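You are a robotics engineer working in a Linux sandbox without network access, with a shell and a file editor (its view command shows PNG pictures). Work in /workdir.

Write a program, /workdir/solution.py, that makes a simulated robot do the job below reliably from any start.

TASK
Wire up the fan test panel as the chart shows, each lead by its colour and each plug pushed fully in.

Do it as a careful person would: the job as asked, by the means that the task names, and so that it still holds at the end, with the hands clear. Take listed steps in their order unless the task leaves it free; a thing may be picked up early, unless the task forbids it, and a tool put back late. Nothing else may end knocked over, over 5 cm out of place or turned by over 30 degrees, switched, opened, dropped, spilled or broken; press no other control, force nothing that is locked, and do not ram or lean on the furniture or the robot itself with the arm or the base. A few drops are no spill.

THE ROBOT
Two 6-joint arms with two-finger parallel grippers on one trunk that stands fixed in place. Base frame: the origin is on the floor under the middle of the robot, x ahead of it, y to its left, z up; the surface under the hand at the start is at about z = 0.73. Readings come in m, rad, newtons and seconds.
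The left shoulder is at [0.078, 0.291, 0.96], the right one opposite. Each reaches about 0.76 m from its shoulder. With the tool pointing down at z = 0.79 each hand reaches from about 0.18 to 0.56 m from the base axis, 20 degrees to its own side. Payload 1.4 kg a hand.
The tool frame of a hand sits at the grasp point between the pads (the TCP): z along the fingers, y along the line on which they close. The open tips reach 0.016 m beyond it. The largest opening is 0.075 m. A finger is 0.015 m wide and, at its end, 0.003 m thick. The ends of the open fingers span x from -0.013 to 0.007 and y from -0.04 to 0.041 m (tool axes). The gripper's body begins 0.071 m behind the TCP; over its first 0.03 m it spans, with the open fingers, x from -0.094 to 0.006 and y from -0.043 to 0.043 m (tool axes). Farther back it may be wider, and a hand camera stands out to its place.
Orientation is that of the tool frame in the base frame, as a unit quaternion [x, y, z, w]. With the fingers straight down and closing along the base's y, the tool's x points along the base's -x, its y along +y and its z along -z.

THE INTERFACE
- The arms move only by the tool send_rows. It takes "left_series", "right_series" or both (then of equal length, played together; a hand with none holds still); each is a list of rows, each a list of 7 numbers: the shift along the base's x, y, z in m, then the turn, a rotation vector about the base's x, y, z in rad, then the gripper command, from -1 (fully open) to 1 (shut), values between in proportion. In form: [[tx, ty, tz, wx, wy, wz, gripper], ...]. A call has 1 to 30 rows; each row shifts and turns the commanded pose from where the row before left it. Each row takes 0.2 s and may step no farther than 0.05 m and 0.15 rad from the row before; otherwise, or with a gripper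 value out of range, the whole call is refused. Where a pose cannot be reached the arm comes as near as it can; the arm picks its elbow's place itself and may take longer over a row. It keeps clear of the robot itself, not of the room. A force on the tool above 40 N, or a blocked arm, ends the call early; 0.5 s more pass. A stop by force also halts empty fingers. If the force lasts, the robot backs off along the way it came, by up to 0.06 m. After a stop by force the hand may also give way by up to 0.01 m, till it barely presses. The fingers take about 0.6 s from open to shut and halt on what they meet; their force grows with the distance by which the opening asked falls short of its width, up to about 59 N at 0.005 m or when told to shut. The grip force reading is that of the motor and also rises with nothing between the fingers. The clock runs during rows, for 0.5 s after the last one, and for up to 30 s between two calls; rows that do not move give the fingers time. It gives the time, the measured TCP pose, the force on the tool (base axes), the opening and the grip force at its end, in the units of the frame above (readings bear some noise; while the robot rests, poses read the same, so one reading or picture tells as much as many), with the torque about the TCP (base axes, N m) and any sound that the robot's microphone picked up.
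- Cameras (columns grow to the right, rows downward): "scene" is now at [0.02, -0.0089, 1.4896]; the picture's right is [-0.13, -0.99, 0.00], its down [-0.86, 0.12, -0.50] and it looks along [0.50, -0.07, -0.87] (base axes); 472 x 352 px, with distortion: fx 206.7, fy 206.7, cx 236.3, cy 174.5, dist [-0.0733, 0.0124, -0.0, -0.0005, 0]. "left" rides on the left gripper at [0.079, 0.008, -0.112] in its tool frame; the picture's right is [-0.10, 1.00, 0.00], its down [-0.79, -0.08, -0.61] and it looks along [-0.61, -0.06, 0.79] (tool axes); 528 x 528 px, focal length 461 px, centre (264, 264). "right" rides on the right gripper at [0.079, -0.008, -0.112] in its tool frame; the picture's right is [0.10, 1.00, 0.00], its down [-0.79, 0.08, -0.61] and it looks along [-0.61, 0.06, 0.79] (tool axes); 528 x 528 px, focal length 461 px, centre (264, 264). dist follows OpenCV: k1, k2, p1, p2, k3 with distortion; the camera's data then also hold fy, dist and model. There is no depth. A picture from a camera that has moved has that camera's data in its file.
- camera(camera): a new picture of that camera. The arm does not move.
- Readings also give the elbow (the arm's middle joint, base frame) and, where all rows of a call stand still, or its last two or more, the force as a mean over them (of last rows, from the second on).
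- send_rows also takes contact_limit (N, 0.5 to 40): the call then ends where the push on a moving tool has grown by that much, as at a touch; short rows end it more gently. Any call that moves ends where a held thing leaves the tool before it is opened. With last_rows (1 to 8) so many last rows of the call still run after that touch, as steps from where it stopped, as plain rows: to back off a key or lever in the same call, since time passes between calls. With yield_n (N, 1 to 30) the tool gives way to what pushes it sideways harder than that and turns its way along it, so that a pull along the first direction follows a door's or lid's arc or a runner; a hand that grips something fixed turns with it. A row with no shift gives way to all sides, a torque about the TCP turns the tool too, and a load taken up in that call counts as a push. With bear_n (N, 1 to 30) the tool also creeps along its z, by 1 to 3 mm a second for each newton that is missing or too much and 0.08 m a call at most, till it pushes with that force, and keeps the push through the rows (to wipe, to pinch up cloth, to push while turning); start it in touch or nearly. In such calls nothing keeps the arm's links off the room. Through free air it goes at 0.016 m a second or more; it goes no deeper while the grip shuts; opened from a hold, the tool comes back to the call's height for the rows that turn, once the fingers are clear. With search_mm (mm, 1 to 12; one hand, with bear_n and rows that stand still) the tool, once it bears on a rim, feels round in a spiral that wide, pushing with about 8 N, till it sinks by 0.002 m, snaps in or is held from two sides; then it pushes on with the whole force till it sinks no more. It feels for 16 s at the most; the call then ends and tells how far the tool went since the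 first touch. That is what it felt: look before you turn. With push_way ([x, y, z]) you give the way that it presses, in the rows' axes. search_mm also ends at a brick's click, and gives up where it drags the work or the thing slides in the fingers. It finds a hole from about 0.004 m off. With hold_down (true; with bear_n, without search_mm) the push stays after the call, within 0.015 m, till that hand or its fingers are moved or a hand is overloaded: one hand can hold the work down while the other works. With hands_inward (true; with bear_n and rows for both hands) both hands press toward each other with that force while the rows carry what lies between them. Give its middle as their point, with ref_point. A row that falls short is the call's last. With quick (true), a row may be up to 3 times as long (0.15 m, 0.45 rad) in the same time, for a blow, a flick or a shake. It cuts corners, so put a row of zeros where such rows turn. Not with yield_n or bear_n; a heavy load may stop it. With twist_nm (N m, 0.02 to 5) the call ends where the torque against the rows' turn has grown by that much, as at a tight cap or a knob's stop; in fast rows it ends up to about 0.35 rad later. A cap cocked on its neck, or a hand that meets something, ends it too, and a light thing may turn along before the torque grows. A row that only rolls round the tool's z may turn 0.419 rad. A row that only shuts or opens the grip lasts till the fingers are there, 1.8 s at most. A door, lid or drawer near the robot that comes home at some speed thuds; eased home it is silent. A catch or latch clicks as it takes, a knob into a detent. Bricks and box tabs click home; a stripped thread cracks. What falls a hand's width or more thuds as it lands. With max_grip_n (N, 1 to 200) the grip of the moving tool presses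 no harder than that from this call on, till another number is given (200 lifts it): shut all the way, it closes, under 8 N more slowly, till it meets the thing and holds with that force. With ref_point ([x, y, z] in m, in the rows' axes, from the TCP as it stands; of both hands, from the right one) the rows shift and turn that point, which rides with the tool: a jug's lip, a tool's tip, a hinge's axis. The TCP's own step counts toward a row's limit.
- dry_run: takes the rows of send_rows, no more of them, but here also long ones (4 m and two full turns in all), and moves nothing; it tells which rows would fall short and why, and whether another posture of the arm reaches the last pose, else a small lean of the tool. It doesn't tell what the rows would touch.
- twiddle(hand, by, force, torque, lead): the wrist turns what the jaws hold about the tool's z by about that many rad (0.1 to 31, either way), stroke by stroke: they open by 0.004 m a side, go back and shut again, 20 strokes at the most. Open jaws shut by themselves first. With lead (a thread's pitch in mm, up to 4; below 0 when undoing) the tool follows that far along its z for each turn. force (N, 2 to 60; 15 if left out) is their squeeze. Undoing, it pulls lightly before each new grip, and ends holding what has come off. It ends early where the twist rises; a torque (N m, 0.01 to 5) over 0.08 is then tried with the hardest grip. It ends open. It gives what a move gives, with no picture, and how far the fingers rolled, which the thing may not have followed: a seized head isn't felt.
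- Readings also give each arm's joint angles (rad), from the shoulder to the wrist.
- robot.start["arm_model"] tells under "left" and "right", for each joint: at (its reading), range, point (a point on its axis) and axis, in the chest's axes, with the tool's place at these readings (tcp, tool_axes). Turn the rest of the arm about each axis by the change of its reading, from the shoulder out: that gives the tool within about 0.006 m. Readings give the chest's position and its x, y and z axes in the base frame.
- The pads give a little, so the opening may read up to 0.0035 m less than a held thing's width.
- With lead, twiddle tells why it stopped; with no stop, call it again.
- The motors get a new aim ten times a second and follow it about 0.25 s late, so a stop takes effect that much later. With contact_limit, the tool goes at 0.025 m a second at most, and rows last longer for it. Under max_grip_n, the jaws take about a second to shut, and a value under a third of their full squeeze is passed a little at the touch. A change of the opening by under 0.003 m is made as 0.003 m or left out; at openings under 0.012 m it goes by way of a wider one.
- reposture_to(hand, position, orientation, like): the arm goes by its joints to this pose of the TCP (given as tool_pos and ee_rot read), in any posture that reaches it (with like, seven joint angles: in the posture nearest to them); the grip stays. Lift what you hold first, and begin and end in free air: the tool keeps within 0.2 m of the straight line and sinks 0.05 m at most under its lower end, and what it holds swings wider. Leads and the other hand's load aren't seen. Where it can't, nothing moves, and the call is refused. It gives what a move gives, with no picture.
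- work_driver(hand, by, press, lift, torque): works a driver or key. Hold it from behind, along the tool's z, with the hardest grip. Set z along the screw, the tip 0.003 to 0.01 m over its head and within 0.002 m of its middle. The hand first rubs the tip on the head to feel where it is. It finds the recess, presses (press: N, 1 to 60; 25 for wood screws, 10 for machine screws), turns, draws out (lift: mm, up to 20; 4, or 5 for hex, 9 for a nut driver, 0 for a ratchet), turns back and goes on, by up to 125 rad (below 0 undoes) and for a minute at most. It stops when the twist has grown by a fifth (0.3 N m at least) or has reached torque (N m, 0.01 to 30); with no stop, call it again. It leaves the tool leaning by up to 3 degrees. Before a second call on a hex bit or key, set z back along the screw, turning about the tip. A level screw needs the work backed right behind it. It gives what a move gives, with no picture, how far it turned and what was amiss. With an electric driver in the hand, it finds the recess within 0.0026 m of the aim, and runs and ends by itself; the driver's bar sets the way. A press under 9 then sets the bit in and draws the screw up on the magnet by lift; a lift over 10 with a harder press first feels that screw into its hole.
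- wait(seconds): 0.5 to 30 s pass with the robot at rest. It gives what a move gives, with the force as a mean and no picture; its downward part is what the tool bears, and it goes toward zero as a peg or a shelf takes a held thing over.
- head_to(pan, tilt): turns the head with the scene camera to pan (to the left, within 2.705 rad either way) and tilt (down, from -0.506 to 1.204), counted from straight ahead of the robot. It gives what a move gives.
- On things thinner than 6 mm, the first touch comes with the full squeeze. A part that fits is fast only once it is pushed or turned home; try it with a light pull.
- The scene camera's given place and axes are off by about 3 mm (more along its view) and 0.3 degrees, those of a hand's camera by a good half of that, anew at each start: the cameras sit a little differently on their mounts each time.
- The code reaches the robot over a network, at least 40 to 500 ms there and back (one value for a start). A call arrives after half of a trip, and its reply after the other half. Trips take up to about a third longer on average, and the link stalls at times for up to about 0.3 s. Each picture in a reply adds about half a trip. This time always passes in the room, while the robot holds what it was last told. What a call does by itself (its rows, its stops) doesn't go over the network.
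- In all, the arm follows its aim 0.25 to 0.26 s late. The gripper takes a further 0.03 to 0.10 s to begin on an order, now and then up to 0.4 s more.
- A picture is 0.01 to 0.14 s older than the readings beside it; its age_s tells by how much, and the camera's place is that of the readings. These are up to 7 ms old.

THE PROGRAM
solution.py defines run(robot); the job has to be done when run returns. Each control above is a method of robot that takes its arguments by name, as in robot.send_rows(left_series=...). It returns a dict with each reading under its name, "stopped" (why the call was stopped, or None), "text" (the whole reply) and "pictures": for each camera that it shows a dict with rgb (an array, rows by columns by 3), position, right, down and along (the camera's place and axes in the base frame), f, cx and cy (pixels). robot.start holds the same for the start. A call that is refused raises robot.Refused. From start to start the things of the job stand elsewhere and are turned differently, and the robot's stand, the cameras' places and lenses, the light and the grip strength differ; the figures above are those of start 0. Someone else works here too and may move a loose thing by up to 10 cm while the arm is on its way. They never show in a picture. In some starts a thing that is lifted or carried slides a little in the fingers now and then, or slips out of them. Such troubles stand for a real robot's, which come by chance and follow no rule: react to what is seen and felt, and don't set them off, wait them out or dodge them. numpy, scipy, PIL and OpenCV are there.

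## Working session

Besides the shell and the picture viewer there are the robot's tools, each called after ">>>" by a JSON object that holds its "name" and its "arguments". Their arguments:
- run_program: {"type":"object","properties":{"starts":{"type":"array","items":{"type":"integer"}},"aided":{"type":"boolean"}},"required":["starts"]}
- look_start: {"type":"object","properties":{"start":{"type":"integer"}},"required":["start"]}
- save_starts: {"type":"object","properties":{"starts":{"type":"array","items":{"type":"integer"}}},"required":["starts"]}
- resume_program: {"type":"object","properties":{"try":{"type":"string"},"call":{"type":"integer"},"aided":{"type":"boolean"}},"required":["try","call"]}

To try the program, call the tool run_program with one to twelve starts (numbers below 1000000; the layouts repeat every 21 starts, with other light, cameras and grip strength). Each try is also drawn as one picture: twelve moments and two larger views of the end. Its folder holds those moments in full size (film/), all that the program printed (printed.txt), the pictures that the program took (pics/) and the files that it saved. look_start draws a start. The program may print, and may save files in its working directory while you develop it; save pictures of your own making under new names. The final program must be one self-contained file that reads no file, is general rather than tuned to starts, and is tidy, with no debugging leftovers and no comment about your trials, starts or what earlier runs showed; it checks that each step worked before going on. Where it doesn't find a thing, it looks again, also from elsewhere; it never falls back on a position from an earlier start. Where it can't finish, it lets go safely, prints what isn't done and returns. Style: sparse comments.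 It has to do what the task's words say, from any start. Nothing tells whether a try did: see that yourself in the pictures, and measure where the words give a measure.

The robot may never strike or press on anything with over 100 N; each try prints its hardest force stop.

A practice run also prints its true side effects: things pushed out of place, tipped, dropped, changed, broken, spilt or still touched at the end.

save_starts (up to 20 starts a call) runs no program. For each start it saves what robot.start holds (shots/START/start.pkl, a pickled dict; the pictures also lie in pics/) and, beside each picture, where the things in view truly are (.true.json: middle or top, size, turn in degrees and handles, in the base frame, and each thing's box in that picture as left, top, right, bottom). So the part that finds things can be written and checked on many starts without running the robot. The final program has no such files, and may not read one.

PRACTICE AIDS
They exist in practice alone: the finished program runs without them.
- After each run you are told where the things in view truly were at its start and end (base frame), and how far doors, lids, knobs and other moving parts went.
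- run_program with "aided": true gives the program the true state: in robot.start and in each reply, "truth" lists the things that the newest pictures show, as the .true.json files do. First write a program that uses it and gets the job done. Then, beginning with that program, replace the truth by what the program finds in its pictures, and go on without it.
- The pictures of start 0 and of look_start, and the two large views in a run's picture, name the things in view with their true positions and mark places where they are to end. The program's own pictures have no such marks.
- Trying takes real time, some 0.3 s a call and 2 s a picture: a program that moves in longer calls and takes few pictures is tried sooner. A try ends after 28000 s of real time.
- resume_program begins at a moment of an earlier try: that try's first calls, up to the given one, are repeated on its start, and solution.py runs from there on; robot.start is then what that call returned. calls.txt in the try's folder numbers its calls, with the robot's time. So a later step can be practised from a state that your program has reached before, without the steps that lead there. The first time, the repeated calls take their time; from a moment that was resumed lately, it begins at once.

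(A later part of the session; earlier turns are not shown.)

```bash
cd /workdir && cat src/c_plugs.py && cat build.py harness.py replay.py
```

```text
def colour_evidence(view):
    """For each lead colour, how much each pixel looks like it (0 to 1), judged against the table."""
    if view.evidence is None:
        xs, ys = np.arange(-0.3, -0.02, 0.004), np.arange(-0.5, 0.5, 0.004)
        grid = np.stack(np.broadcast_arrays(xs[:, None], ys[None], 0.0), -1)
        uv = view.project(grid)
        table = view.at(uv[view.at(uv, view.free) > 0.99], view.rgb)
        if len(table) < 30:
            table = view.rgb[view.free > 0]
        rgb = view.rgb if view.dist is not None else cv2.GaussianBlur(view.rgb, (0, 0), 0.7)
        ratio = np.log((rgb + 8) / (np.median(table, 0) + 8)).astype(np.float32)
        a, b, light = np.moveaxis(log_colour(ratio), -1, 0)
        chroma, hue = np.hypot(a, b), np.degrees(np.arctan2(b, a))
        view.evidence = {}
        for colour, own in HUES.items():
            off = abs((hue - own + 180) % 360 - 180)
            width = 35 if colour in ('green', 'blue') else 16
            full = 0.55 if colour in ('green', 'blue') else 0.8
            view.evidence[colour] = np.clip((chroma - 0.1) / (full - 0.1), 0, 1) * np.clip((width - off) / 6, 0, 1)
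        small = cv2.resize(light, None, fx=0.25, fy=0.25, interpolation=cv2.INTER_AREA)
        usable = cv2.resize(view.free, small.shape[::-1], interpolation=cv2.INTER_AREA) > 0.99
        small = np.clip(np.where(usable, small, 0) * 100 + 128, 0, 255).astype(np.uint8)
        size = 5 if view.dist is not None else 2 * int(np.clip(3.5 / view.p[2], 8, 24)) + 1
        ground = (cv2.resize(cv2.medianBlur(small, size), light.shape[::-1]).astype(np.float32) - 128) / 100
        plain = np.clip((0.35 - chroma) / 0.15, 0, 1)
        view.evidence['black'] = plain * np.clip((ground - light - 0.25) / 0.35, 0, 1)
        view.evidence['white'] = plain * np.clip((light - ground - 0.08) / 0.2, 0, 1)
        view.light, view.chroma = light, np.stack([a, b], -1)
    return view.evidence


class Plug:
    def __init__(self, colour, shoulder, way, score=0.0):
        self.colour, self.shoulder, self.way, self.score = colour, shoulder, way, score

    @property
    def yaw(self):
        return float(np.arctan2(self.way[1], self.way[0]))

    @property
    def middle(self):
        return self.shoulder - self.way * BARREL / 2


def plug_templates(step):
    """Kernels for the barrel, its flanks, its tail and the room ahead of it, at every 10 degrees."""
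    reach = int(0.046 / step)
    dx, dy = np.mgrid[-reach:reach + 1, -reach:reach + 1] * step
    for yaw in np.radians(np.arange(-180, 180, 10)):
        s, t = dx * np.cos(yaw) + dy * np.sin(yaw), abs(dy * np.cos(yaw) - dx * np.sin(yaw))
        parts = [(abs(s) < 0.013) & (t < 0.0055), (abs(s) < 0.02) & (t > 0.0115) & (t < 0.017),
                 (s < -0.02) & (s > -0.042) & (t < 0.003), (s > 0.026) & (s < 0.042) & (t < 0.004)]
        yield yaw, [(part / part.sum()).astype(np.float32) for part in parts]


def find_plugs(view, colour, around=None, reach=0.1, least=0.4):
    """Plugs of that colour that lie on the table, best first."""
    step = 0.002
    low, high = np.array([-0.42, -0.72]), np.array([0.2, 0.72])
    if around is not None:
        low, high = around[:2] - reach - 0.05, around[:2] + reach + 0.05
    xs, ys = np.arange(low[0], high[0], step), np.arange(low[1], high[1], step)
    grid = np.stack(np.broadcast_arrays(xs[:, None], ys[None], AXIS_Z), -1)
    clear = (grid[..., 0] < -0.004) | (abs(grid[..., 1]) > PANEL_HALF + 0.004)
    seen = (view.warp(grid, view.free) * clear).astype(np.float32)
    flat = view.warp(grid, colour_evidence(view)[colour].astype(np.float32)) * seen
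    best, way = np.zeros_like(flat), np.zeros_like(flat)
    for yaw, (barrel, flanks, tail, ahead) in plug_templates(step):
        score = cv2.filter2D(flat, -1, 0.85 * barrel - 0.8 * flanks + 0.25 * tail - 0.3 * ahead)
        way[score > best] = yaw
        best = np.maximum(best, score)
    rows, columns = np.nonzero((best == maximum_filter(best, 9)) & (best > least))
    plugs = []
    for i, j in sorted(zip(rows, columns), key=lambda ij: -best[ij]):
        plug = Plug(colour, grid[i, j] + heading(way[i, j]) * BARREL / 2, heading(way[i, j]), float(best[i, j]))
        if all(norm(plug.middle - other.middle) > 0.016 for other in plugs):
            plugs.append(plug)
    return plugs


def plug_outline(view, shoulder, way):
    """Points (along the plug, across it, up) on its outline in this view, with their normals."""
    across = unit(np.cross(Z, way))
    axes = np.array([way, across, np.cross(way, across)])
    angles = np.linspace(0, 2 * np.pi, 40, endpoint=False)

    def hull(rings):
        points = np.concatenate([np.c_[np.full(40, s), r * np.cos(angles), r * np.sin(angles)] for s, r in rings])
        uv = view.project(shoulder + points @ axes).astype(np.float32)
        order = cv2.convexHull(uv, returnPoints=False)[:, 0]
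        return points[order], uv[order]

    barrel = hull([(0, RADIUS - 0.001), (-0.001, RADIUS), (0.001 - BARREL, RADIUS), (-BARREL, RADIUS - 0.001)])
    relief = hull([(-BARREL, 0.0043), (-BARREL - RELIEF, 0.0027)])
    cord = hull([(-BARREL - RELIEF, 0.0024), (-BARREL - RELIEF - 0.02, 0.0045)])
    pin = hull([(0, 0.0022), (PIN, 0.0022)])
    points, normals = [], []
    for (corners, uv), others in ((barrel, (relief, cord, pin)), (relief, (barrel, cord))):
        corners, uv = np.r_[corners, corners[:1]], np.r_[uv, uv[:1]]
        length = np.r_[0, np.cumsum(np.linalg.norm(np.diff(uv, axis=0), axis=1))]
        for s in np.arange(0, length[-1], max(2.0, length[-1] / 90)):
            k = np.searchsorted(length, s, 'right') - 1
            t = (s - length[k]) / (length[k + 1] - length[k])
            pixel = (uv[k] + t * (uv[k + 1] - uv[k])).tolist()
            if all(cv2.pointPolygonTest(other[1], pixel, True) < -1 for other in others):
                points.append(corners[k] + t * (corners[k + 1] - corners[k]))
                normal = unit(uv[k + 1] - uv[k])[::-1] * [1, -1]
                normals.append(normal * np.sign(normal @ (pixel - uv.mean(0))))
    return np.reshape(points, (-1, 3)), np.reshape(normals, (-1, 2))


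def plug_points(points, shoulder, way):
    across = unit(np.cross(Z, way))
    return shoulder + points @ np.array([way, across, np.cross(way, across)])


def plug_edges(view, colour, uv, normals, span):
    """Along each normal, the offset at which the plug's colour ends, and whether it clearly does."""
    offsets = np.arange(-span - 3, span + 3.01, 0.5)
    line = uv[:, None] + normals[:, None] * offsets[:, None]
    evidence = colour_evidence(view)[colour]
    own = view.at(line, evidence)
    slope = np.linalg.norm(gaussian_filter1d(view.at(line, view.rgb), 1.6, axis=1, order=1), axis=2)
    drop = own[:, :-10] - own[:, 10:]
    merit = (np.clip(drop, 0, 1) * np.sqrt(slope[:, 5:-5]) * np.exp(-0.3 * (offsets[5:-5] / span) ** 2))[:, 1:-1]
    k, i = merit.argmax(1) + 6, np.arange(len(uv))
    good = (drop[i, k - 5] > 0.3) & (view.at(uv, view.free) > 0.99)
    for _ in range(2):
        k = k + np.argmax([slope[i, k - 1], slope[i, k], slope[i, k + 1]], 0) - 1
    return offsets[0] + 0.5 * peak(slope, k), good


def fit_plug(view, plug, spread, spans=(8, 4, 2)):
    """Fits the plug's outline. Spread: the prior's deviations along, across, up, in yaw and in pitch."""
    across = unit(np.cross(Z, plug.way))
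    axes = np.array([plug.way, across, np.cross(plug.way, across)])

    def pose(x):
        way = unit(plug.way + x[3:] @ axes[1:])
        return plug.middle + x[:3] @ axes + way * BARREL / 2, way

    x, score = np.zeros(5), 0.0
    for span in spans:
        points, normals = plug_outline(view, *pose(x))
        uv = view.project(plug_points(points, *pose(x)))
        offset, good = plug_edges(view, plug.colour, uv, normals, span)
        if good.sum() < 10:
            return None
        edges = uv + normals * offset[:, None]
        x, cov, weights = robust_fit(
            lambda x: ((view.project(plug_points(points, *pose(x))) - edges) * normals).sum(1)[good],
            np.full(good.sum(), 0.6), np.diag(np.square(spread)), steps=7)
        score = (weights > 0.5).sum() / max(20, (view.at(uv, view.free) > 0.99).sum())
    fitted = Plug(plug.colour, *pose(x), score)
    fitted.doubt = np.sqrt(np.diag(cov))
    return fitted


import sys,glob,re
def source(extra=()):
    return '\n\n'.join(open(f).read().strip('\n')+'\n' for f in sorted(glob.glob('/workdir/src/*.py'))+list(extra))
if __name__=='__main__':
    if sys.argv[1:]==['final']:
        s=''.join(l for l in source().splitlines(True) if not re.match(r'\s*(note|show)\(',l) and not l.rstrip().endswith('# dev'))
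    else:
        s=source(sys.argv[1:])+open('/workdir/harness.py').read()
    compile(s,'solution.py','exec'); open('/workdir/solution.py','w').write(s); print(len(s.splitlines()),'lines')


import pickle as _pickle, traceback as _tb
_notes, _run = [], run
def note(*a):
    _notes.append(' '.join(np.array2string(np.asarray(x), precision=2, suppress_small=True, max_line_width=200) if isinstance(x, np.ndarray) else '%.3f' % x if isinstance(x, float) else str(x) for x in a))
def show(*a, **k): pass
class _Recorder:
    def __init__(s, robot): s.robot, s.start, s.Refused, s.log = robot, robot.start, robot.Refused, []
    def __getattr__(s, name):
        def call(**k):
            try: r = getattr(s.robot, name)(**k)
            except s.Refused as e:
                s.log.append((name, k, str(e))); note('#%d %s REFUSED %s' % (len(s.log), name, e)); raise
            s.log.append((name, k, {**r, 'pictures': {c: {a: b for a, b in p.items() if a != 'rgb'} for c, p in r.get('pictures', {}).items()}}))
            note('   #%d %s t=%s %s' % (len(s.log), name, r.get('time'), r.get('stopped') or ''))
            return r
        return call
def run(robot):
    rec = _Recorder(robot)
    try: _run(rec)
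    except Exception: print(_tb.format_exc()); note(_tb.format_exc())
    _pickle.dump((robot.start, rec.log), open('log.pkl', 'wb'))
    open('notes.txt', 'w').write('\n'.join(_notes) + '\n')
import pickle,glob,sys,os,build,numpy as np,cv2
np.set_printoptions(suppress=True,linewidth=200,precision=2)
class End(BaseException): pass
class Fake:
    class Refused(Exception): pass
    def __init__(s,d,upto=10**9):
        s.start,s.log=pickle.load(open(d+'/log.pkl','rb')); s.n=0; s.upto=upto
        files={c:[f for f in sorted(glob.glob(f'{d}/pics/*_{c}.png'),key=lambda f:int(os.path.basename(f).split('_')[0])) if not os.path.basename(f).startswith('000_')] for c in ('left','right','scene')}
        for name,k,r in s.log:
            if isinstance(r,dict):
                for c,p in r['pictures'].items(): p['file']=files[c].pop(0)
    def __getattr__(s,name):
        def call(**k):
            if s.n>=min(len(s.log),s.upto) or s.log[s.n][0]!=name: print('replay ends at',s.n,name); raise End
            r=s.log[s.n][2]; s.n+=1
            if isinstance(r,str): raise s.Refused(r)
            return {**r,'pictures':{c:{**p,'rgb':cv2.imread(p['file'])[...,::-1].copy()} for c,p in r['pictures'].items()}}
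        return call
def fmt(*a): return ' '.join(np.array2string(np.asarray(x),precision=2,suppress_small=True,max_line_width=200) if isinstance(x,np.ndarray) else '%.3f'%x if isinstance(x,float) else str(x) for x in a)
def load(src,robot,quiet=False):
    G={'shown':[]}
    exec(compile(src,'sol','exec'),G)
    G['note']=(lambda *a:None) if quiet else lambda *a:print('#%d'%robot.n,fmt(*a))
    def show(view,*plugs,tag=''):
        G['shown'].append((robot.n,view,[p for p in plugs if p is not None],tag,(view.p,view.R)))
    G['show']=show
    return G
def render(G,item,crop=None,scale=2):
    n,v,plugs,tag,(v.p,v.R)=item
    hand=v.dist is None; H,W=v.grey.shape
    im=v.rgb[...,::-1].astype(np.uint8); im=cv2.resize(im[::-1,::-1] if hand else im,None,fx=scale,fy=scale,interpolation=cv2.INTER_CUBIC)
    px=lambda u:tuple(np.round((((np.array([W,H])-.5-u) if hand else u+.5)*scale-.5)).clip(-9999,9999).astype(int).tolist())
    for pl in plugs:
        pts,_=G['plug_outline'](v,pl.shoulder,pl.way)
        for u in v.project(G['plug_points'](pts,pl.shoulder,pl.way)): cv2.circle(im,px(u),0 if scale<3 else 1,(255,0,255),-1)
        cv2.circle(im,px(v.project(pl.shoulder+pl.way*.014)),2,(255,255,0),-1)
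    for k in range(14): cv2.drawMarker(im,px(v.project(G['socket'](k))),(0,255,0),0,5)
    if crop: im=im[crop[1]*scale:crop[3]*scale,crop[0]*scale:crop[2]*scale].copy()
    cv2.putText(im,f'#{n} {tag}'+('' if v.registered or not hand else ' UNREG'),(5,18),0,.6,(0,255,255),2)
    return im
def sheet(ims,cols,out='/workdir/v/a.png'):
    h,w=max(i.shape[0] for i in ims),max(i.shape[1] for i in ims)
    ims=[np.pad(i,((0,h-i.shape[0]),(0,w-i.shape[1]),(0,0))) for i in ims]
    while len(ims)%cols: ims.append(np.zeros_like(ims[0]))
    cv2.imwrite(out,np.vstack([np.hstack(ims[i:i+cols]) for i in range(0,len(ims),cols)]))
def replay(d,upto=10**9,own=False,extra=(),quiet=False):
    rb=Fake(d,upto)
    src=open(d+'/solution.py').read().split('import pickle as _pickle')[0] if own else build.source(extra)
    G=load(src,rb,quiet)
    try: G['run'](rb)
    except End: pass
    return G,rb
```

```bash
cd /workdir && cat x2.py && cat x3.py && cat g19.py
```

```text
PITCH = np.radians(34)
HOLD = np.array([-0.029, 0, 0.0105])


class Wiring:
    def __init__(self, robot):
        self.robot = robot
        self.arms = {side: Arm(robot, side) for side in ('left', 'right')}
        self.lettering = Lettering()

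    def together(self, rows, settle=0):
        count = max(map(len, rows.values())) + settle
        reply = self.robot.send_rows(**{side + '_series': own + self.arms[side].still(count - len(own))
                                        for side, own in rows.items()})
        for arm in self.arms.values():
            arm.read(reply)

    def survey(self):
        self.together({side: arm.rows_to(arm.chain.inverse(np.array([0.25, 0.47 * arm.sign, 1.02]), attitude(0, 0), arm.q), GAP)
                       for side, arm in self.arms.items()})
        self.robot.head_to(pan=0.0, tilt=0.9)
        self.scene = View(self.robot.camera(camera='scene')['pictures']['scene'])
        score, origin, yaw = locate_panel(self.scene)
        note('panel', score, origin * 1000, yaw)
        self.calibration = Calibration({side: arm.chain for side, arm in self.arms.items()}, origin, yaw)
        shots = {side: [] for side in self.arms}
        for arm in self.arms.values():
            arm.calibration = self.calibration
        for x, y, z, pitch, grip in ((-0.15, 0.25, 0.15, 30, GAP), (-0.15, 0.14, 0.17, 15, 0), (-0.11, 0.2, 0.09, 30, 0)):
            self.together({side: arm.rows((np.array([x, y * arm.sign, z]), attitude(0, np.radians(pitch))), grip=grip)
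                           for side, arm in self.arms.items()}, settle=2)
            for side, arm in self.arms.items():
                shots[side].append(arm.shoot())
                if len(shots[side]) == 2:
                    arm.mount = locate_fingers([shot[:2] for shot in shots[side]], arm.mount)
                if len(shots[side]) >= 2:
                    for shot in shots[side] if len(shots[side]) == 2 else shots[side][-1:]:
                        view = arm.look(self.lettering, shot)
                        show(view)
                        self.views.append(view)
                        if view.registered and len(view.empty) >= 3:
                            self.lettering.learn(view)
    views = []

    def find(self, view, colour, around=None, reach=0.05):
        found = [fit_plug(view, p, [.01, .005, .001, .2, .02]) for p in find_plugs(view, colour, around, reach)[:4]]
        found = [p for p in found if p and p.score > 0.6]
        return sorted(found, key=lambda p: -p.score if around is None else norm(p.middle - around))

    def grasp_pose(self, plug, up=0.0, back=0.0):
        p = plug.shoulder + heading(plug.yaw) * (HOLD[0] - back)
        return np.r_[p[:2], AXIS_Z + HOLD[2] + up], attitude(plug.yaw, PITCH)

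    def held(self, arm, view, own):
        p, R = view.tool
        guess = Plug(own.colour, p + R @ own.shoulder, R @ own.way)
        fit = fit_plug(view, guess, [.0007, .0005, .001, .01, .03], (6, 3, 2))
        show(view, fit)
        if fit is None:
            note('no fit')
            return own
        own = Plug(own.colour, (fit.shoulder - p) @ R, fit.way @ R)
        note('held', fit.score, own.shoulder * 1000, own.way, 'doubt', fit.doubt * 1000, 'tip', (fit.shoulder + fit.way * PIN) * 1000, fit.way)
        return own

    def trial(self, arm, colour, k):
        plugs = [p for v in self.views for p in self.find(v, colour)]
        plug = min([p for p in plugs if p.score > .8], key=lambda p: norm(p.middle - socket(k)))
        note('plug', plug.shoulder * 1000, np.degrees(plug.yaw))
        for up, back in ((0.05, 0.02), (0.02, 0.0)):
            arm.move(self.grasp_pose(plug, up, back), grip=0.03, settle=2)
            view = arm.look(self.lettering)
            plug = fit_plug(view, plug, [.01, .005, .0005, .2, .01], (14, 8, 4, 2))
            show(view, plug)
            note('plug', plug.score, plug.shoulder * 1000, np.degrees(plug.yaw))
        arm.move(self.grasp_pose(plug))
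        note('down', (arm.pose[0] - self.grasp_pose(plug)[0]) * 1000, arm.force)
        show(arm.look(self.lettering), plug)
        arm.set_grip(0)
        p, R = arm.pose
        own = Plug(colour, (plug.shoulder - p) @ R * [1, 0, 1], unit(plug.way @ R * [1, 0, 1]))
        note('width', arm.width * 1000, 'own', own.shoulder * 1000, own.way)
        first = own
        arm.move((p + Z * 0.04, R), settle=1)
        own = self.held(arm, arm.look(self.lettering), first)
        K = np.array([75, 75, 75, 10, 10, 10.])

        def aligned(tip):
            R = attitude(0, PITCH)
            R = turn(np.cross(R @ own.way, X)) @ R
            return socket(k) + tip - X * PIN - R @ own.shoulder, R

        def tip():
            p, R = arm.pose
            return p + R @ (own.shoulder + own.way * PIN) - socket(k)

        def jacobian():
            _, R, jac, _ = arm.chain.forward(arm.q)
            return turn(-Z * self.calibration.x[3]) @ (jac[:3] + np.cross(jac[3:].T, R @ (own.shoulder + own.way * PIN)).T)

        def report(*what):
            note(*what, 'tip', tip() * 1000, np.degrees(arm.pose[1] @ own.way)[1:], 'F', arm.force, 'lag', (arm.aim - arm.q) * 1000)

        arm.move(aligned(-0.015 * X), settle=1)
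        own = self.held(arm, arm.look(self.lettering), first)
        report('near')
        for offset in ([0, 0.003], [0.002, 0], [0, -0.002], [-0.001, 0], [0, 0]):
            goal = np.r_[-0.002, offset]
            arm.move(aligned(goal - Z * 0.0014), settle=1)
            own = self.held(arm, arm.look(self.lettering), first)
            for n in range(5):
                report('align')
                jac = jacobian()
                error = (goal - tip())[1:] + jac[1:, 3] / jac[0, 3] * tip()[0]
                if abs(error).max() < 0.0004:
                    break
                use = [1, 4]
                dq = np.linalg.solve(jac[1:, use] - np.outer(jac[1:, 3] / jac[0, 3], jac[0, use]), error)
                aim = arm.aim.copy()
                for j, d, e in zip(use, dq, error[::-1]):
                    if abs(e) > 0.0003:
                        aim[j] = arm.q[j] + d + np.sign(d) * max(STICTION[j] * 0.8, np.sign(d) * (arm.aim - arm.q)[j])
                arm.send(arm.rows_to(aim, 0))
            start = arm.aim
            for f in (1.5, 3, 5):
                arm.send(arm.rows_to(start + jacobian().T @ X * f / K, 0))
                report('force', f)
            self.held(arm, arm.look(self.lettering), first)
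            if tip()[0] > 0.002:
                break
            arm.move(aligned(-0.008 * X))
        for f in (7, 9, 12, 15, 18, 21, 24, 28, 32):
            base = arm.lead(*aligned(X * tip()[0]), arm.q)[0] if tip()[0] > 0.002 else start
            arm.send(arm.rows_to(base + jacobian().T @ X * f / K, 0))
            report('force', f)
            if norm(arm.force) > 32:
                break
        self.held(arm, arm.look(self.lettering), first)
        arm.move(arm.pose)
        report('relaxed')
        self.held(arm, arm.look(self.lettering), first)
        arm.set_grip(0.022)
        show(arm.look(self.lettering))
        p, R = arm.pose
        arm.move((p + [-0.02, 0, 0.04], R), settle=1)
        show(arm.look(self.lettering))
        arm.move((p + [-0.03, 0.06 * arm.sign, 0.06], attitude(-0.7 * arm.sign, 0.2)), settle=2)
        show(arm.look(self.lettering))

    def stairs(self):
        for n in range(64):
            rows = {}
            for side, arm in self.arms.items():
                way = np.sign(np.sin((n + .5) * np.pi / 16 + np.arange(6) * np.pi / 4)) * STICTION / 4
                rows[side] = arm.rows_to(arm.aim + way * (1 if side == 'left' else 2), 0)
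            self.together(rows)
            note('stairs', *[x * 1000 for arm in self.arms.values() for x in (arm.aim, arm.q)])
        rng = np.random.default_rng(0)
        for n in range(12):
            rows = {}
            for side, arm in self.arms.items():
                centre = arm.aim + rng.normal(size=6) * 0.01
                rows[side] = []
                for i, a in enumerate(np.linspace(2.2, 0.4, 12) if n % 2 == 0 else np.linspace(2, .5, 7)):
                    rows[side] += arm.rows_to(centre + STICTION * a * (-1) ** i, 0) + arm.still(n % 2)
                rows[side] += arm.rows_to(centre, 0)
            self.together(rows)
            note('dither', *[(arm.aim - arm.q) * 1000 for arm in self.arms.values()])


def run(robot):
    job = Wiring(robot)
    job.survey()
    if abs(robot.start['left_tool_pos'][0] - 0.2877) < 0.001:
        job.stairs()
    else:
        job.trial(job.arms['left'], 'red', 2)
PITCH = np.radians(34)
HOLD = np.array([-0.029, 0, 0.0105])


class Wiring:
    def __init__(self, robot):
        self.robot = robot
        self.arms = {side: Arm(robot, side) for side in ('left', 'right')}
        self.lettering = Lettering()

    def together(self, rows, settle=0):
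        count = max(map(len, rows.values())) + settle
        reply = self.robot.send_rows(**{side + '_series': own + self.arms[side].still(count - len(own))
                                        for side, own in rows.items()})
        for arm in self.arms.values():
            arm.read(reply)

    def survey(self):
        self.together({side: arm.rows_to(arm.chain.inverse(np.array([0.25, 0.47 * arm.sign, 1.02]), attitude(0, 0), arm.q), GAP)
                       for side, arm in self.arms.items()})
        self.robot.head_to(pan=0.0, tilt=0.9)
        self.scene = View(self.robot.camera(camera='scene')['pictures']['scene'])
        score, origin, yaw = locate_panel(self.scene)
        note('panel', score, origin * 1000, yaw)
        self.calibration = Calibration({side: arm.chain for side, arm in self.arms.items()}, origin, yaw)
        shots = {side: [] for side in self.arms}
        for arm in self.arms.values():
            arm.calibration = self.calibration
        for x, y, z, pitch, grip in ((-0.15, 0.25, 0.15, 30, GAP), (-0.15, 0.14, 0.17, 15, 0), (-0.11, 0.2, 0.09, 30, 0)):
            self.together({side: arm.rows((np.array([x, y * arm.sign, z]), attitude(0, np.radians(pitch))), grip=grip)
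                           for side, arm in self.arms.items()}, settle=2)
            for side, arm in self.arms.items():
                shots[side].append(arm.shoot())
                if len(shots[side]) == 2:
                    arm.mount = locate_fingers([shot[:2] for shot in shots[side]], arm.mount)
                if len(shots[side]) >= 2:
                    for shot in shots[side] if len(shots[side]) == 2 else shots[side][-1:]:
                        view = arm.look(self.lettering, shot)
                        show(view)
                        self.views.append(view)
                        if view.registered and len(view.empty) >= 3:
                            self.lettering.learn(view)
    views = []

    def find(self, view, colour, around=None, reach=0.05):
        found = [fit_plug(view, p, [.01, .005, .001, .2, .02]) for p in find_plugs(view, colour, around, reach)[:4]]
        found = [p for p in found if p and p.score > 0.6]
        return sorted(found, key=lambda p: -p.score if around is None else norm(p.middle - around))

    def grasp_pose(self, plug, up=0.0, back=0.0):
        p = plug.shoulder + heading(plug.yaw) * (HOLD[0] - back)
        return np.r_[p[:2], AXIS_Z + HOLD[2] + up], attitude(plug.yaw, PITCH)

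    def held(self, arm, view, own):
        p, R = view.tool
        guess = Plug(own.colour, p + R @ own.shoulder, R @ own.way)
        fit = fit_plug(view, guess, [.0007, .0005, .001, .01, .03], (6, 3, 2))
        show(view, fit)
        if fit is None:
            note('no fit')
            return own
        own = Plug(own.colour, (fit.shoulder - p) @ R, fit.way @ R)
        note('held', fit.score, own.shoulder * 1000, own.way, 'doubt', fit.doubt * 1000, 'tip', (fit.shoulder + fit.way * PIN) * 1000, fit.way)
        return own

    def trial(self, arm, colour, k):
        plugs = [p for v in self.views for p in self.find(v, colour)]
        plug = min([p for p in plugs if p.score > .8], key=lambda p: norm(p.middle - socket(k)))
        note('plug', plug.shoulder * 1000, np.degrees(plug.yaw))
        for up, back in ((0.05, 0.02), (0.02, 0.0)):
            arm.move(self.grasp_pose(plug, up, back), grip=0.03, settle=2)
            view = arm.look(self.lettering)
            plug = fit_plug(view, plug, [.01, .005, .0005, .2, .01], (14, 8, 4, 2))
            show(view, plug)
            note('plug', plug.score, plug.shoulder * 1000, np.degrees(plug.yaw))
        arm.move(self.grasp_pose(plug))
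        note('down', (arm.pose[0] - self.grasp_pose(plug)[0]) * 1000, arm.force)
        show(arm.look(self.lettering), plug)
        arm.set_grip(0)
        p, R = arm.pose
        own = Plug(colour, (plug.shoulder - p) @ R * [1, 0, 1], unit(plug.way @ R * [1, 0, 1]))
        note('width', arm.width * 1000, 'own', own.shoulder * 1000, own.way)
        first = own
        arm.move((p + Z * 0.04, R), settle=1)
        own = self.held(arm, arm.look(self.lettering), first)
        K = np.array([75, 75, 75, 10, 10, 10.])

        def aligned(tip):
            R = attitude(0, PITCH)
            R = turn(np.cross(R @ own.way, X)) @ R
            return socket(k) + tip - X * PIN - R @ own.shoulder, R

        def tip():
            p, R = arm.pose
            return p + R @ (own.shoulder + own.way * PIN) - socket(k)

        def jacobian():
            _, R, jac, _ = arm.chain.forward(arm.q)
            return turn(-Z * self.calibration.x[3]) @ (jac[:3] + np.cross(jac[3:].T, R @ (own.shoulder + own.way * PIN)).T)

        def report(*what):
            note(*what, 'tip', tip() * 1000, np.degrees(arm.pose[1] @ own.way)[1:], 'F', arm.force, 'lag', (arm.aim - arm.q) * 1000)

        arm.move(aligned(-0.015 * X), settle=1)
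        own = self.held(arm, arm.look(self.lettering), first)
        report('near')
        for offset in ([0, 0.003], [0.002, 0], [0, -0.002], [-0.001, 0], [0, 0]):
            goal = np.r_[-0.002, offset]
            arm.move(aligned(goal - Z * 0.0014), settle=1)
            own = self.held(arm, arm.look(self.lettering), first)
            for n in range(5):
                report('align')
                jac = jacobian()
                error = (goal - tip())[1:] + jac[1:, 3] / jac[0, 3] * tip()[0]
                if abs(error).max() < 0.0004:
                    break
                use = [1, 4]
                dq = np.linalg.solve(jac[1:, use] - np.outer(jac[1:, 3] / jac[0, 3], jac[0, use]), error)
                aim = arm.aim.copy()
                for j, d, e in zip(use, dq, error[::-1]):
                    if abs(e) > 0.0003:
                        aim[j] = arm.q[j] + d + np.sign(d) * max(STICTION[j] * 0.8, np.sign(d) * (arm.aim - arm.q)[j])
                arm.send(arm.rows_to(aim, 0))
            start = arm.aim
            for f in (1.5, 3, 5):
                arm.send(arm.rows_to(start + jacobian().T @ X * f / K, 0))
                report('force', f)
            self.held(arm, arm.look(self.lettering), first)
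            if tip()[0] > 0.002:
                break
            arm.move(aligned(-0.008 * X))
        for f in (7, 9, 12, 15, 18, 21, 24, 28, 32):
            base = arm.lead(*aligned(X * tip()[0]), arm.q)[0] if tip()[0] > 0.002 else start
            arm.send(arm.rows_to(base + jacobian().T @ X * f / K, 0))
            report('force', f)
            if norm(arm.force) > 32:
                break
        self.held(arm, arm.look(self.lettering), first)
        arm.move(arm.pose)
        report('relaxed')
        self.held(arm, arm.look(self.lettering), first)
        arm.set_grip(0.022)
        show(arm.look(self.lettering))
        p, R = arm.pose
        arm.move((p + [-0.02, 0, 0.04], R), settle=1)
        show(arm.look(self.lettering))
        arm.move((p + [-0.03, 0.06 * arm.sign, 0.06], attitude(-0.7 * arm.sign, 0.2)), settle=2)
        show(arm.look(self.lettering))

    def stairs(self):
        self.together({side: arm.rows((np.array([-0.05, 0.13 if side == 'left' else -0.16, 0.055]), attitude(0, PITCH)), grip=0.02) for side, arm in self.arms.items()}, settle=2)
        for n in range(44):
            rows = {}
            for side, arm in self.arms.items():
                way = np.sign(np.sin((n + .5) * np.pi / np.array([8, 10, 9, 7, 6, 11]) + np.arange(6) * np.pi / 4)) * STICTION / 2
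                rows[side] = arm.rows_to(arm.aim + way if n % 6 < 5 else arm.q, 0.02)
            self.together(rows)
            for arm in self.arms.values():
                view = arm.look(self.lettering)
                show(view, tag=(arm.side, arm.q, arm.aim))


def run(robot):
    job = Wiring(robot)
    job.survey()
    job.stairs()
from replay import *
import json,time
G=load(build.source(),None,quiet=True); globals().update(G)
REF='red blue red white yellow green blue white yellow green orange black orange black'.split()
pics=[]
for d in ('runs/006_start0','runs/006_start2','runs/006_start10'):
    rb=Fake(d); pic=[r for n,k,r in rb.log if n=='camera'][0]['pictures']['scene']; pic['rgb']=cv2.imread(pic['file'])[...,::-1]; pics.append((d,pic))
for s in range(20): pics.append((s,pickle.load(open(f'shots/{s}/start.pkl','rb'))['pictures']['scene']))
ims=[]
for d,pic in pics:
    v=View(pic); sc,O,yaw=locate_panel(v); v.p=v.p-O
    G['note']=(lambda *a:print(fmt(*a))) if isinstance(d,str) else lambda *a:None
    t=time.time(); c=read_chart(v); print(d,round(sc,2),O,c==REF if c else None,round(time.time()-t,1))
    if isinstance(d,str) or d in (3,4,5):
        P=[]
        for col in COLOURS:
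            f=find_plugs(v,col,least=.15)[:4]; P+=f[:2]; print('   ',col,[(round(p.score,2),(p.middle[:2]*1000).round().tolist(),round(np.degrees(p.yaw))) for p in f])
        ims.append(render(G,(0,v,P,'',(v.p,v.R)),(60,130,420,300),3))
sheet(ims,2)
```

```bash
cd /workdir && ls runs/006_start2 runs/006_start2/pics | head -80; cat shots/0/pics/*scene*.true.json 2>/dev/null | head -80; ls shots/0 shots/0/pics
```

```text
runs/006_start2:
calls.txt
film
film.png
log.pkl
notes.txt
pics
printed.txt
solution.py

runs/006_start2/pics:
000_left.json
000_left.png
000_right.json
000_right.png
000_scene.json
000_scene.png
003_scene.json
003_scene.png
005_left.json
005_left.png
006_right.json
006_right.png
009_left.json
009_left.png
010_right.json
010_right.png
013_left.json
013_left.png
014_right.json
014_right.png
017_left.json
017_left.png
019_left.json
019_left.png
021_left.json
021_left.png
025_left.json
025_left.png
027_left.json
027_left.png
030_left.json
030_left.png
038_left.json
038_left.png
042_left.json
042_left.png
050_left.json
050_left.png
063_left.json
063_left.png
065_left.json
065_left.png
067_left.json
067_left.png
070_left.json
070_left.png
072_left.json
072_left.png
{"time_s": 0.0, "things": [{"name": "yellow test lead", "centre": [0.463, 0.369, 0.733], "corners": [[0.54, 0.444, 0.736], [0.381, 0.361, 0.732], [0.402, 0.314, 0.732], [0.575, 0.386, 0.736]], "top_z": 0.737, "box": [117, 169, 147, 202]}, {"name": "yellow test plug", "centre": [0.562, 0.457, 0.736], "size": [0.013, 0.013, 0.055], "yaw": -59.0, "tilt": 90, "foot_top_z": [0.73, 0.743], "box": [112, 161, 118, 170]}, {"name": "yellow test plug", "centre": [0.597, 0.399, 0.736], "size": [0.013, 0.013, 0.055], "yaw": -59.0, "tilt": 90, "foot_top_z": [0.73, 0.743]}, {"name": "red test lead", "centre": [0.346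, 0.304, 0.734], "corners": [[0.272, 0.338, 0.732], [0.264, 0.291, 0.732], [0.441, 0.274, 0.736], [0.446, 0.313, 0.737]], "top_z": 0.739, "box": [134, 185, 156, 231]}, {"name": "red test plug", "centre": [0.471, 0.32, 0.738], "size": [0.013, 0.013, 0.055], "yaw": 105.0, "tilt": 92, "foot_top_z": [0.729, 0.747], "box": [142, 174, 147, 185]}, {"name": "red test plug", "centre": [0.464, 0.263, 0.736], "size": [0.013, 0.013, 0.055], "yaw": 65.0, "tilt": 90, "foot_top_z": [0.73, 0.743], "box": [154, 174, 161, 185]}, {"name": "green test lead", "centre": [0.36, 0.2, 0.733], "corners": [[0.301, 0.256, 0.732], [0.278, 0.21, 0.732], [0.444, 0.133, 0.736], [0.469, 0.182, 0.736]], "top_z": 0.737, "box": [157, 176, 189, 223]}, {"name": "green test plug", "centre": [0.493, 0.172, 0.736], "size": [0.013, 0.013, 0.055], "yaw": -112.0, "tilt": 90, "foot_top_z": [0.73, 0.743], "box": [177, 165, 182, 176]}, {"name": "green test plug", "centre": [0.467, 0.123, 0.736], "size": [0.013, 0.013, 0.055], "yaw": -112.0, "tilt": 90, "foot_top_z": [0.73, 0.743], "box": [188, 169, 194, 181]}, {"name": "black test lead", "centre": [0.347, 0.0, 0.733], "corners": [[0.45, 0.04, 0.736], [0.267, 0.021, 0.732], [0.27, -0.031, 0.732], [0.454, -0.028, 0.736]], "top_z": 0.737, "box": [211, 174, 236, 220]}, {"name": "black test plug", "centre": [0.476, 0.041, 0.736], "size": [0.013, 0.013, 0.055], "yaw": -87.0, "tilt": 90, "foot_top_z": [0.73, 0.743], "box": [208, 165, 213, 176]}, {"name": "black test plug", "centre": [0.479, -0.027, 0.736], "size": [0.013, 0.013, 0.055], "yaw": -87.0, "tilt": 90, "foot_top_z": [0.73, 0.743], "box": [224, 165, 228, 174]}, {"name": "white test lead", "centre": [0.299, -0.183, 0.734], "corners": [[0.398, -0.104, 0.736], [0.217, -0.194, 0.732], [0.238, -0.242, 0.732], [0.387, -0.177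, 0.737]], "top_z": 0.738, "box": [247, 184, 291, 224]}, {"name": "white test plug", "centre": [0.421, -0.092, 0.736], "size": [0.013, 0.013, 0.055], "yaw": -62.0, "tilt": 90, "foot_top_z": [0.73, 0.743]}, {"name": "white test plug", "centre": [0.408, -0.162, 0.737], "size": [0.013, 0.013, 0.055], "yaw": -56.0, "tilt": 89, "foot_top_z": [0.73, 0.744], "box": [256, 175, 266, 184]}, {"name": "blue test lead", "centre": [0.265, -0.274, 0.734], "corners": [[0.35, -0.219, 0.736], [0.183, -0.265, 0.735], [0.198, -0.319, 0.732], [0.383, -0.282, 0.736]], "top_z": 0.737, "box": [277, 182, 313, 228]}]}shots/0:
pics
start.pkl

shots/0/pics:
000_left.json
000_left.png
000_left.true.json
000_right.json
000_right.png
000_right.true.json
000_scene.json
000_scene.png
000_scene.true.json
```

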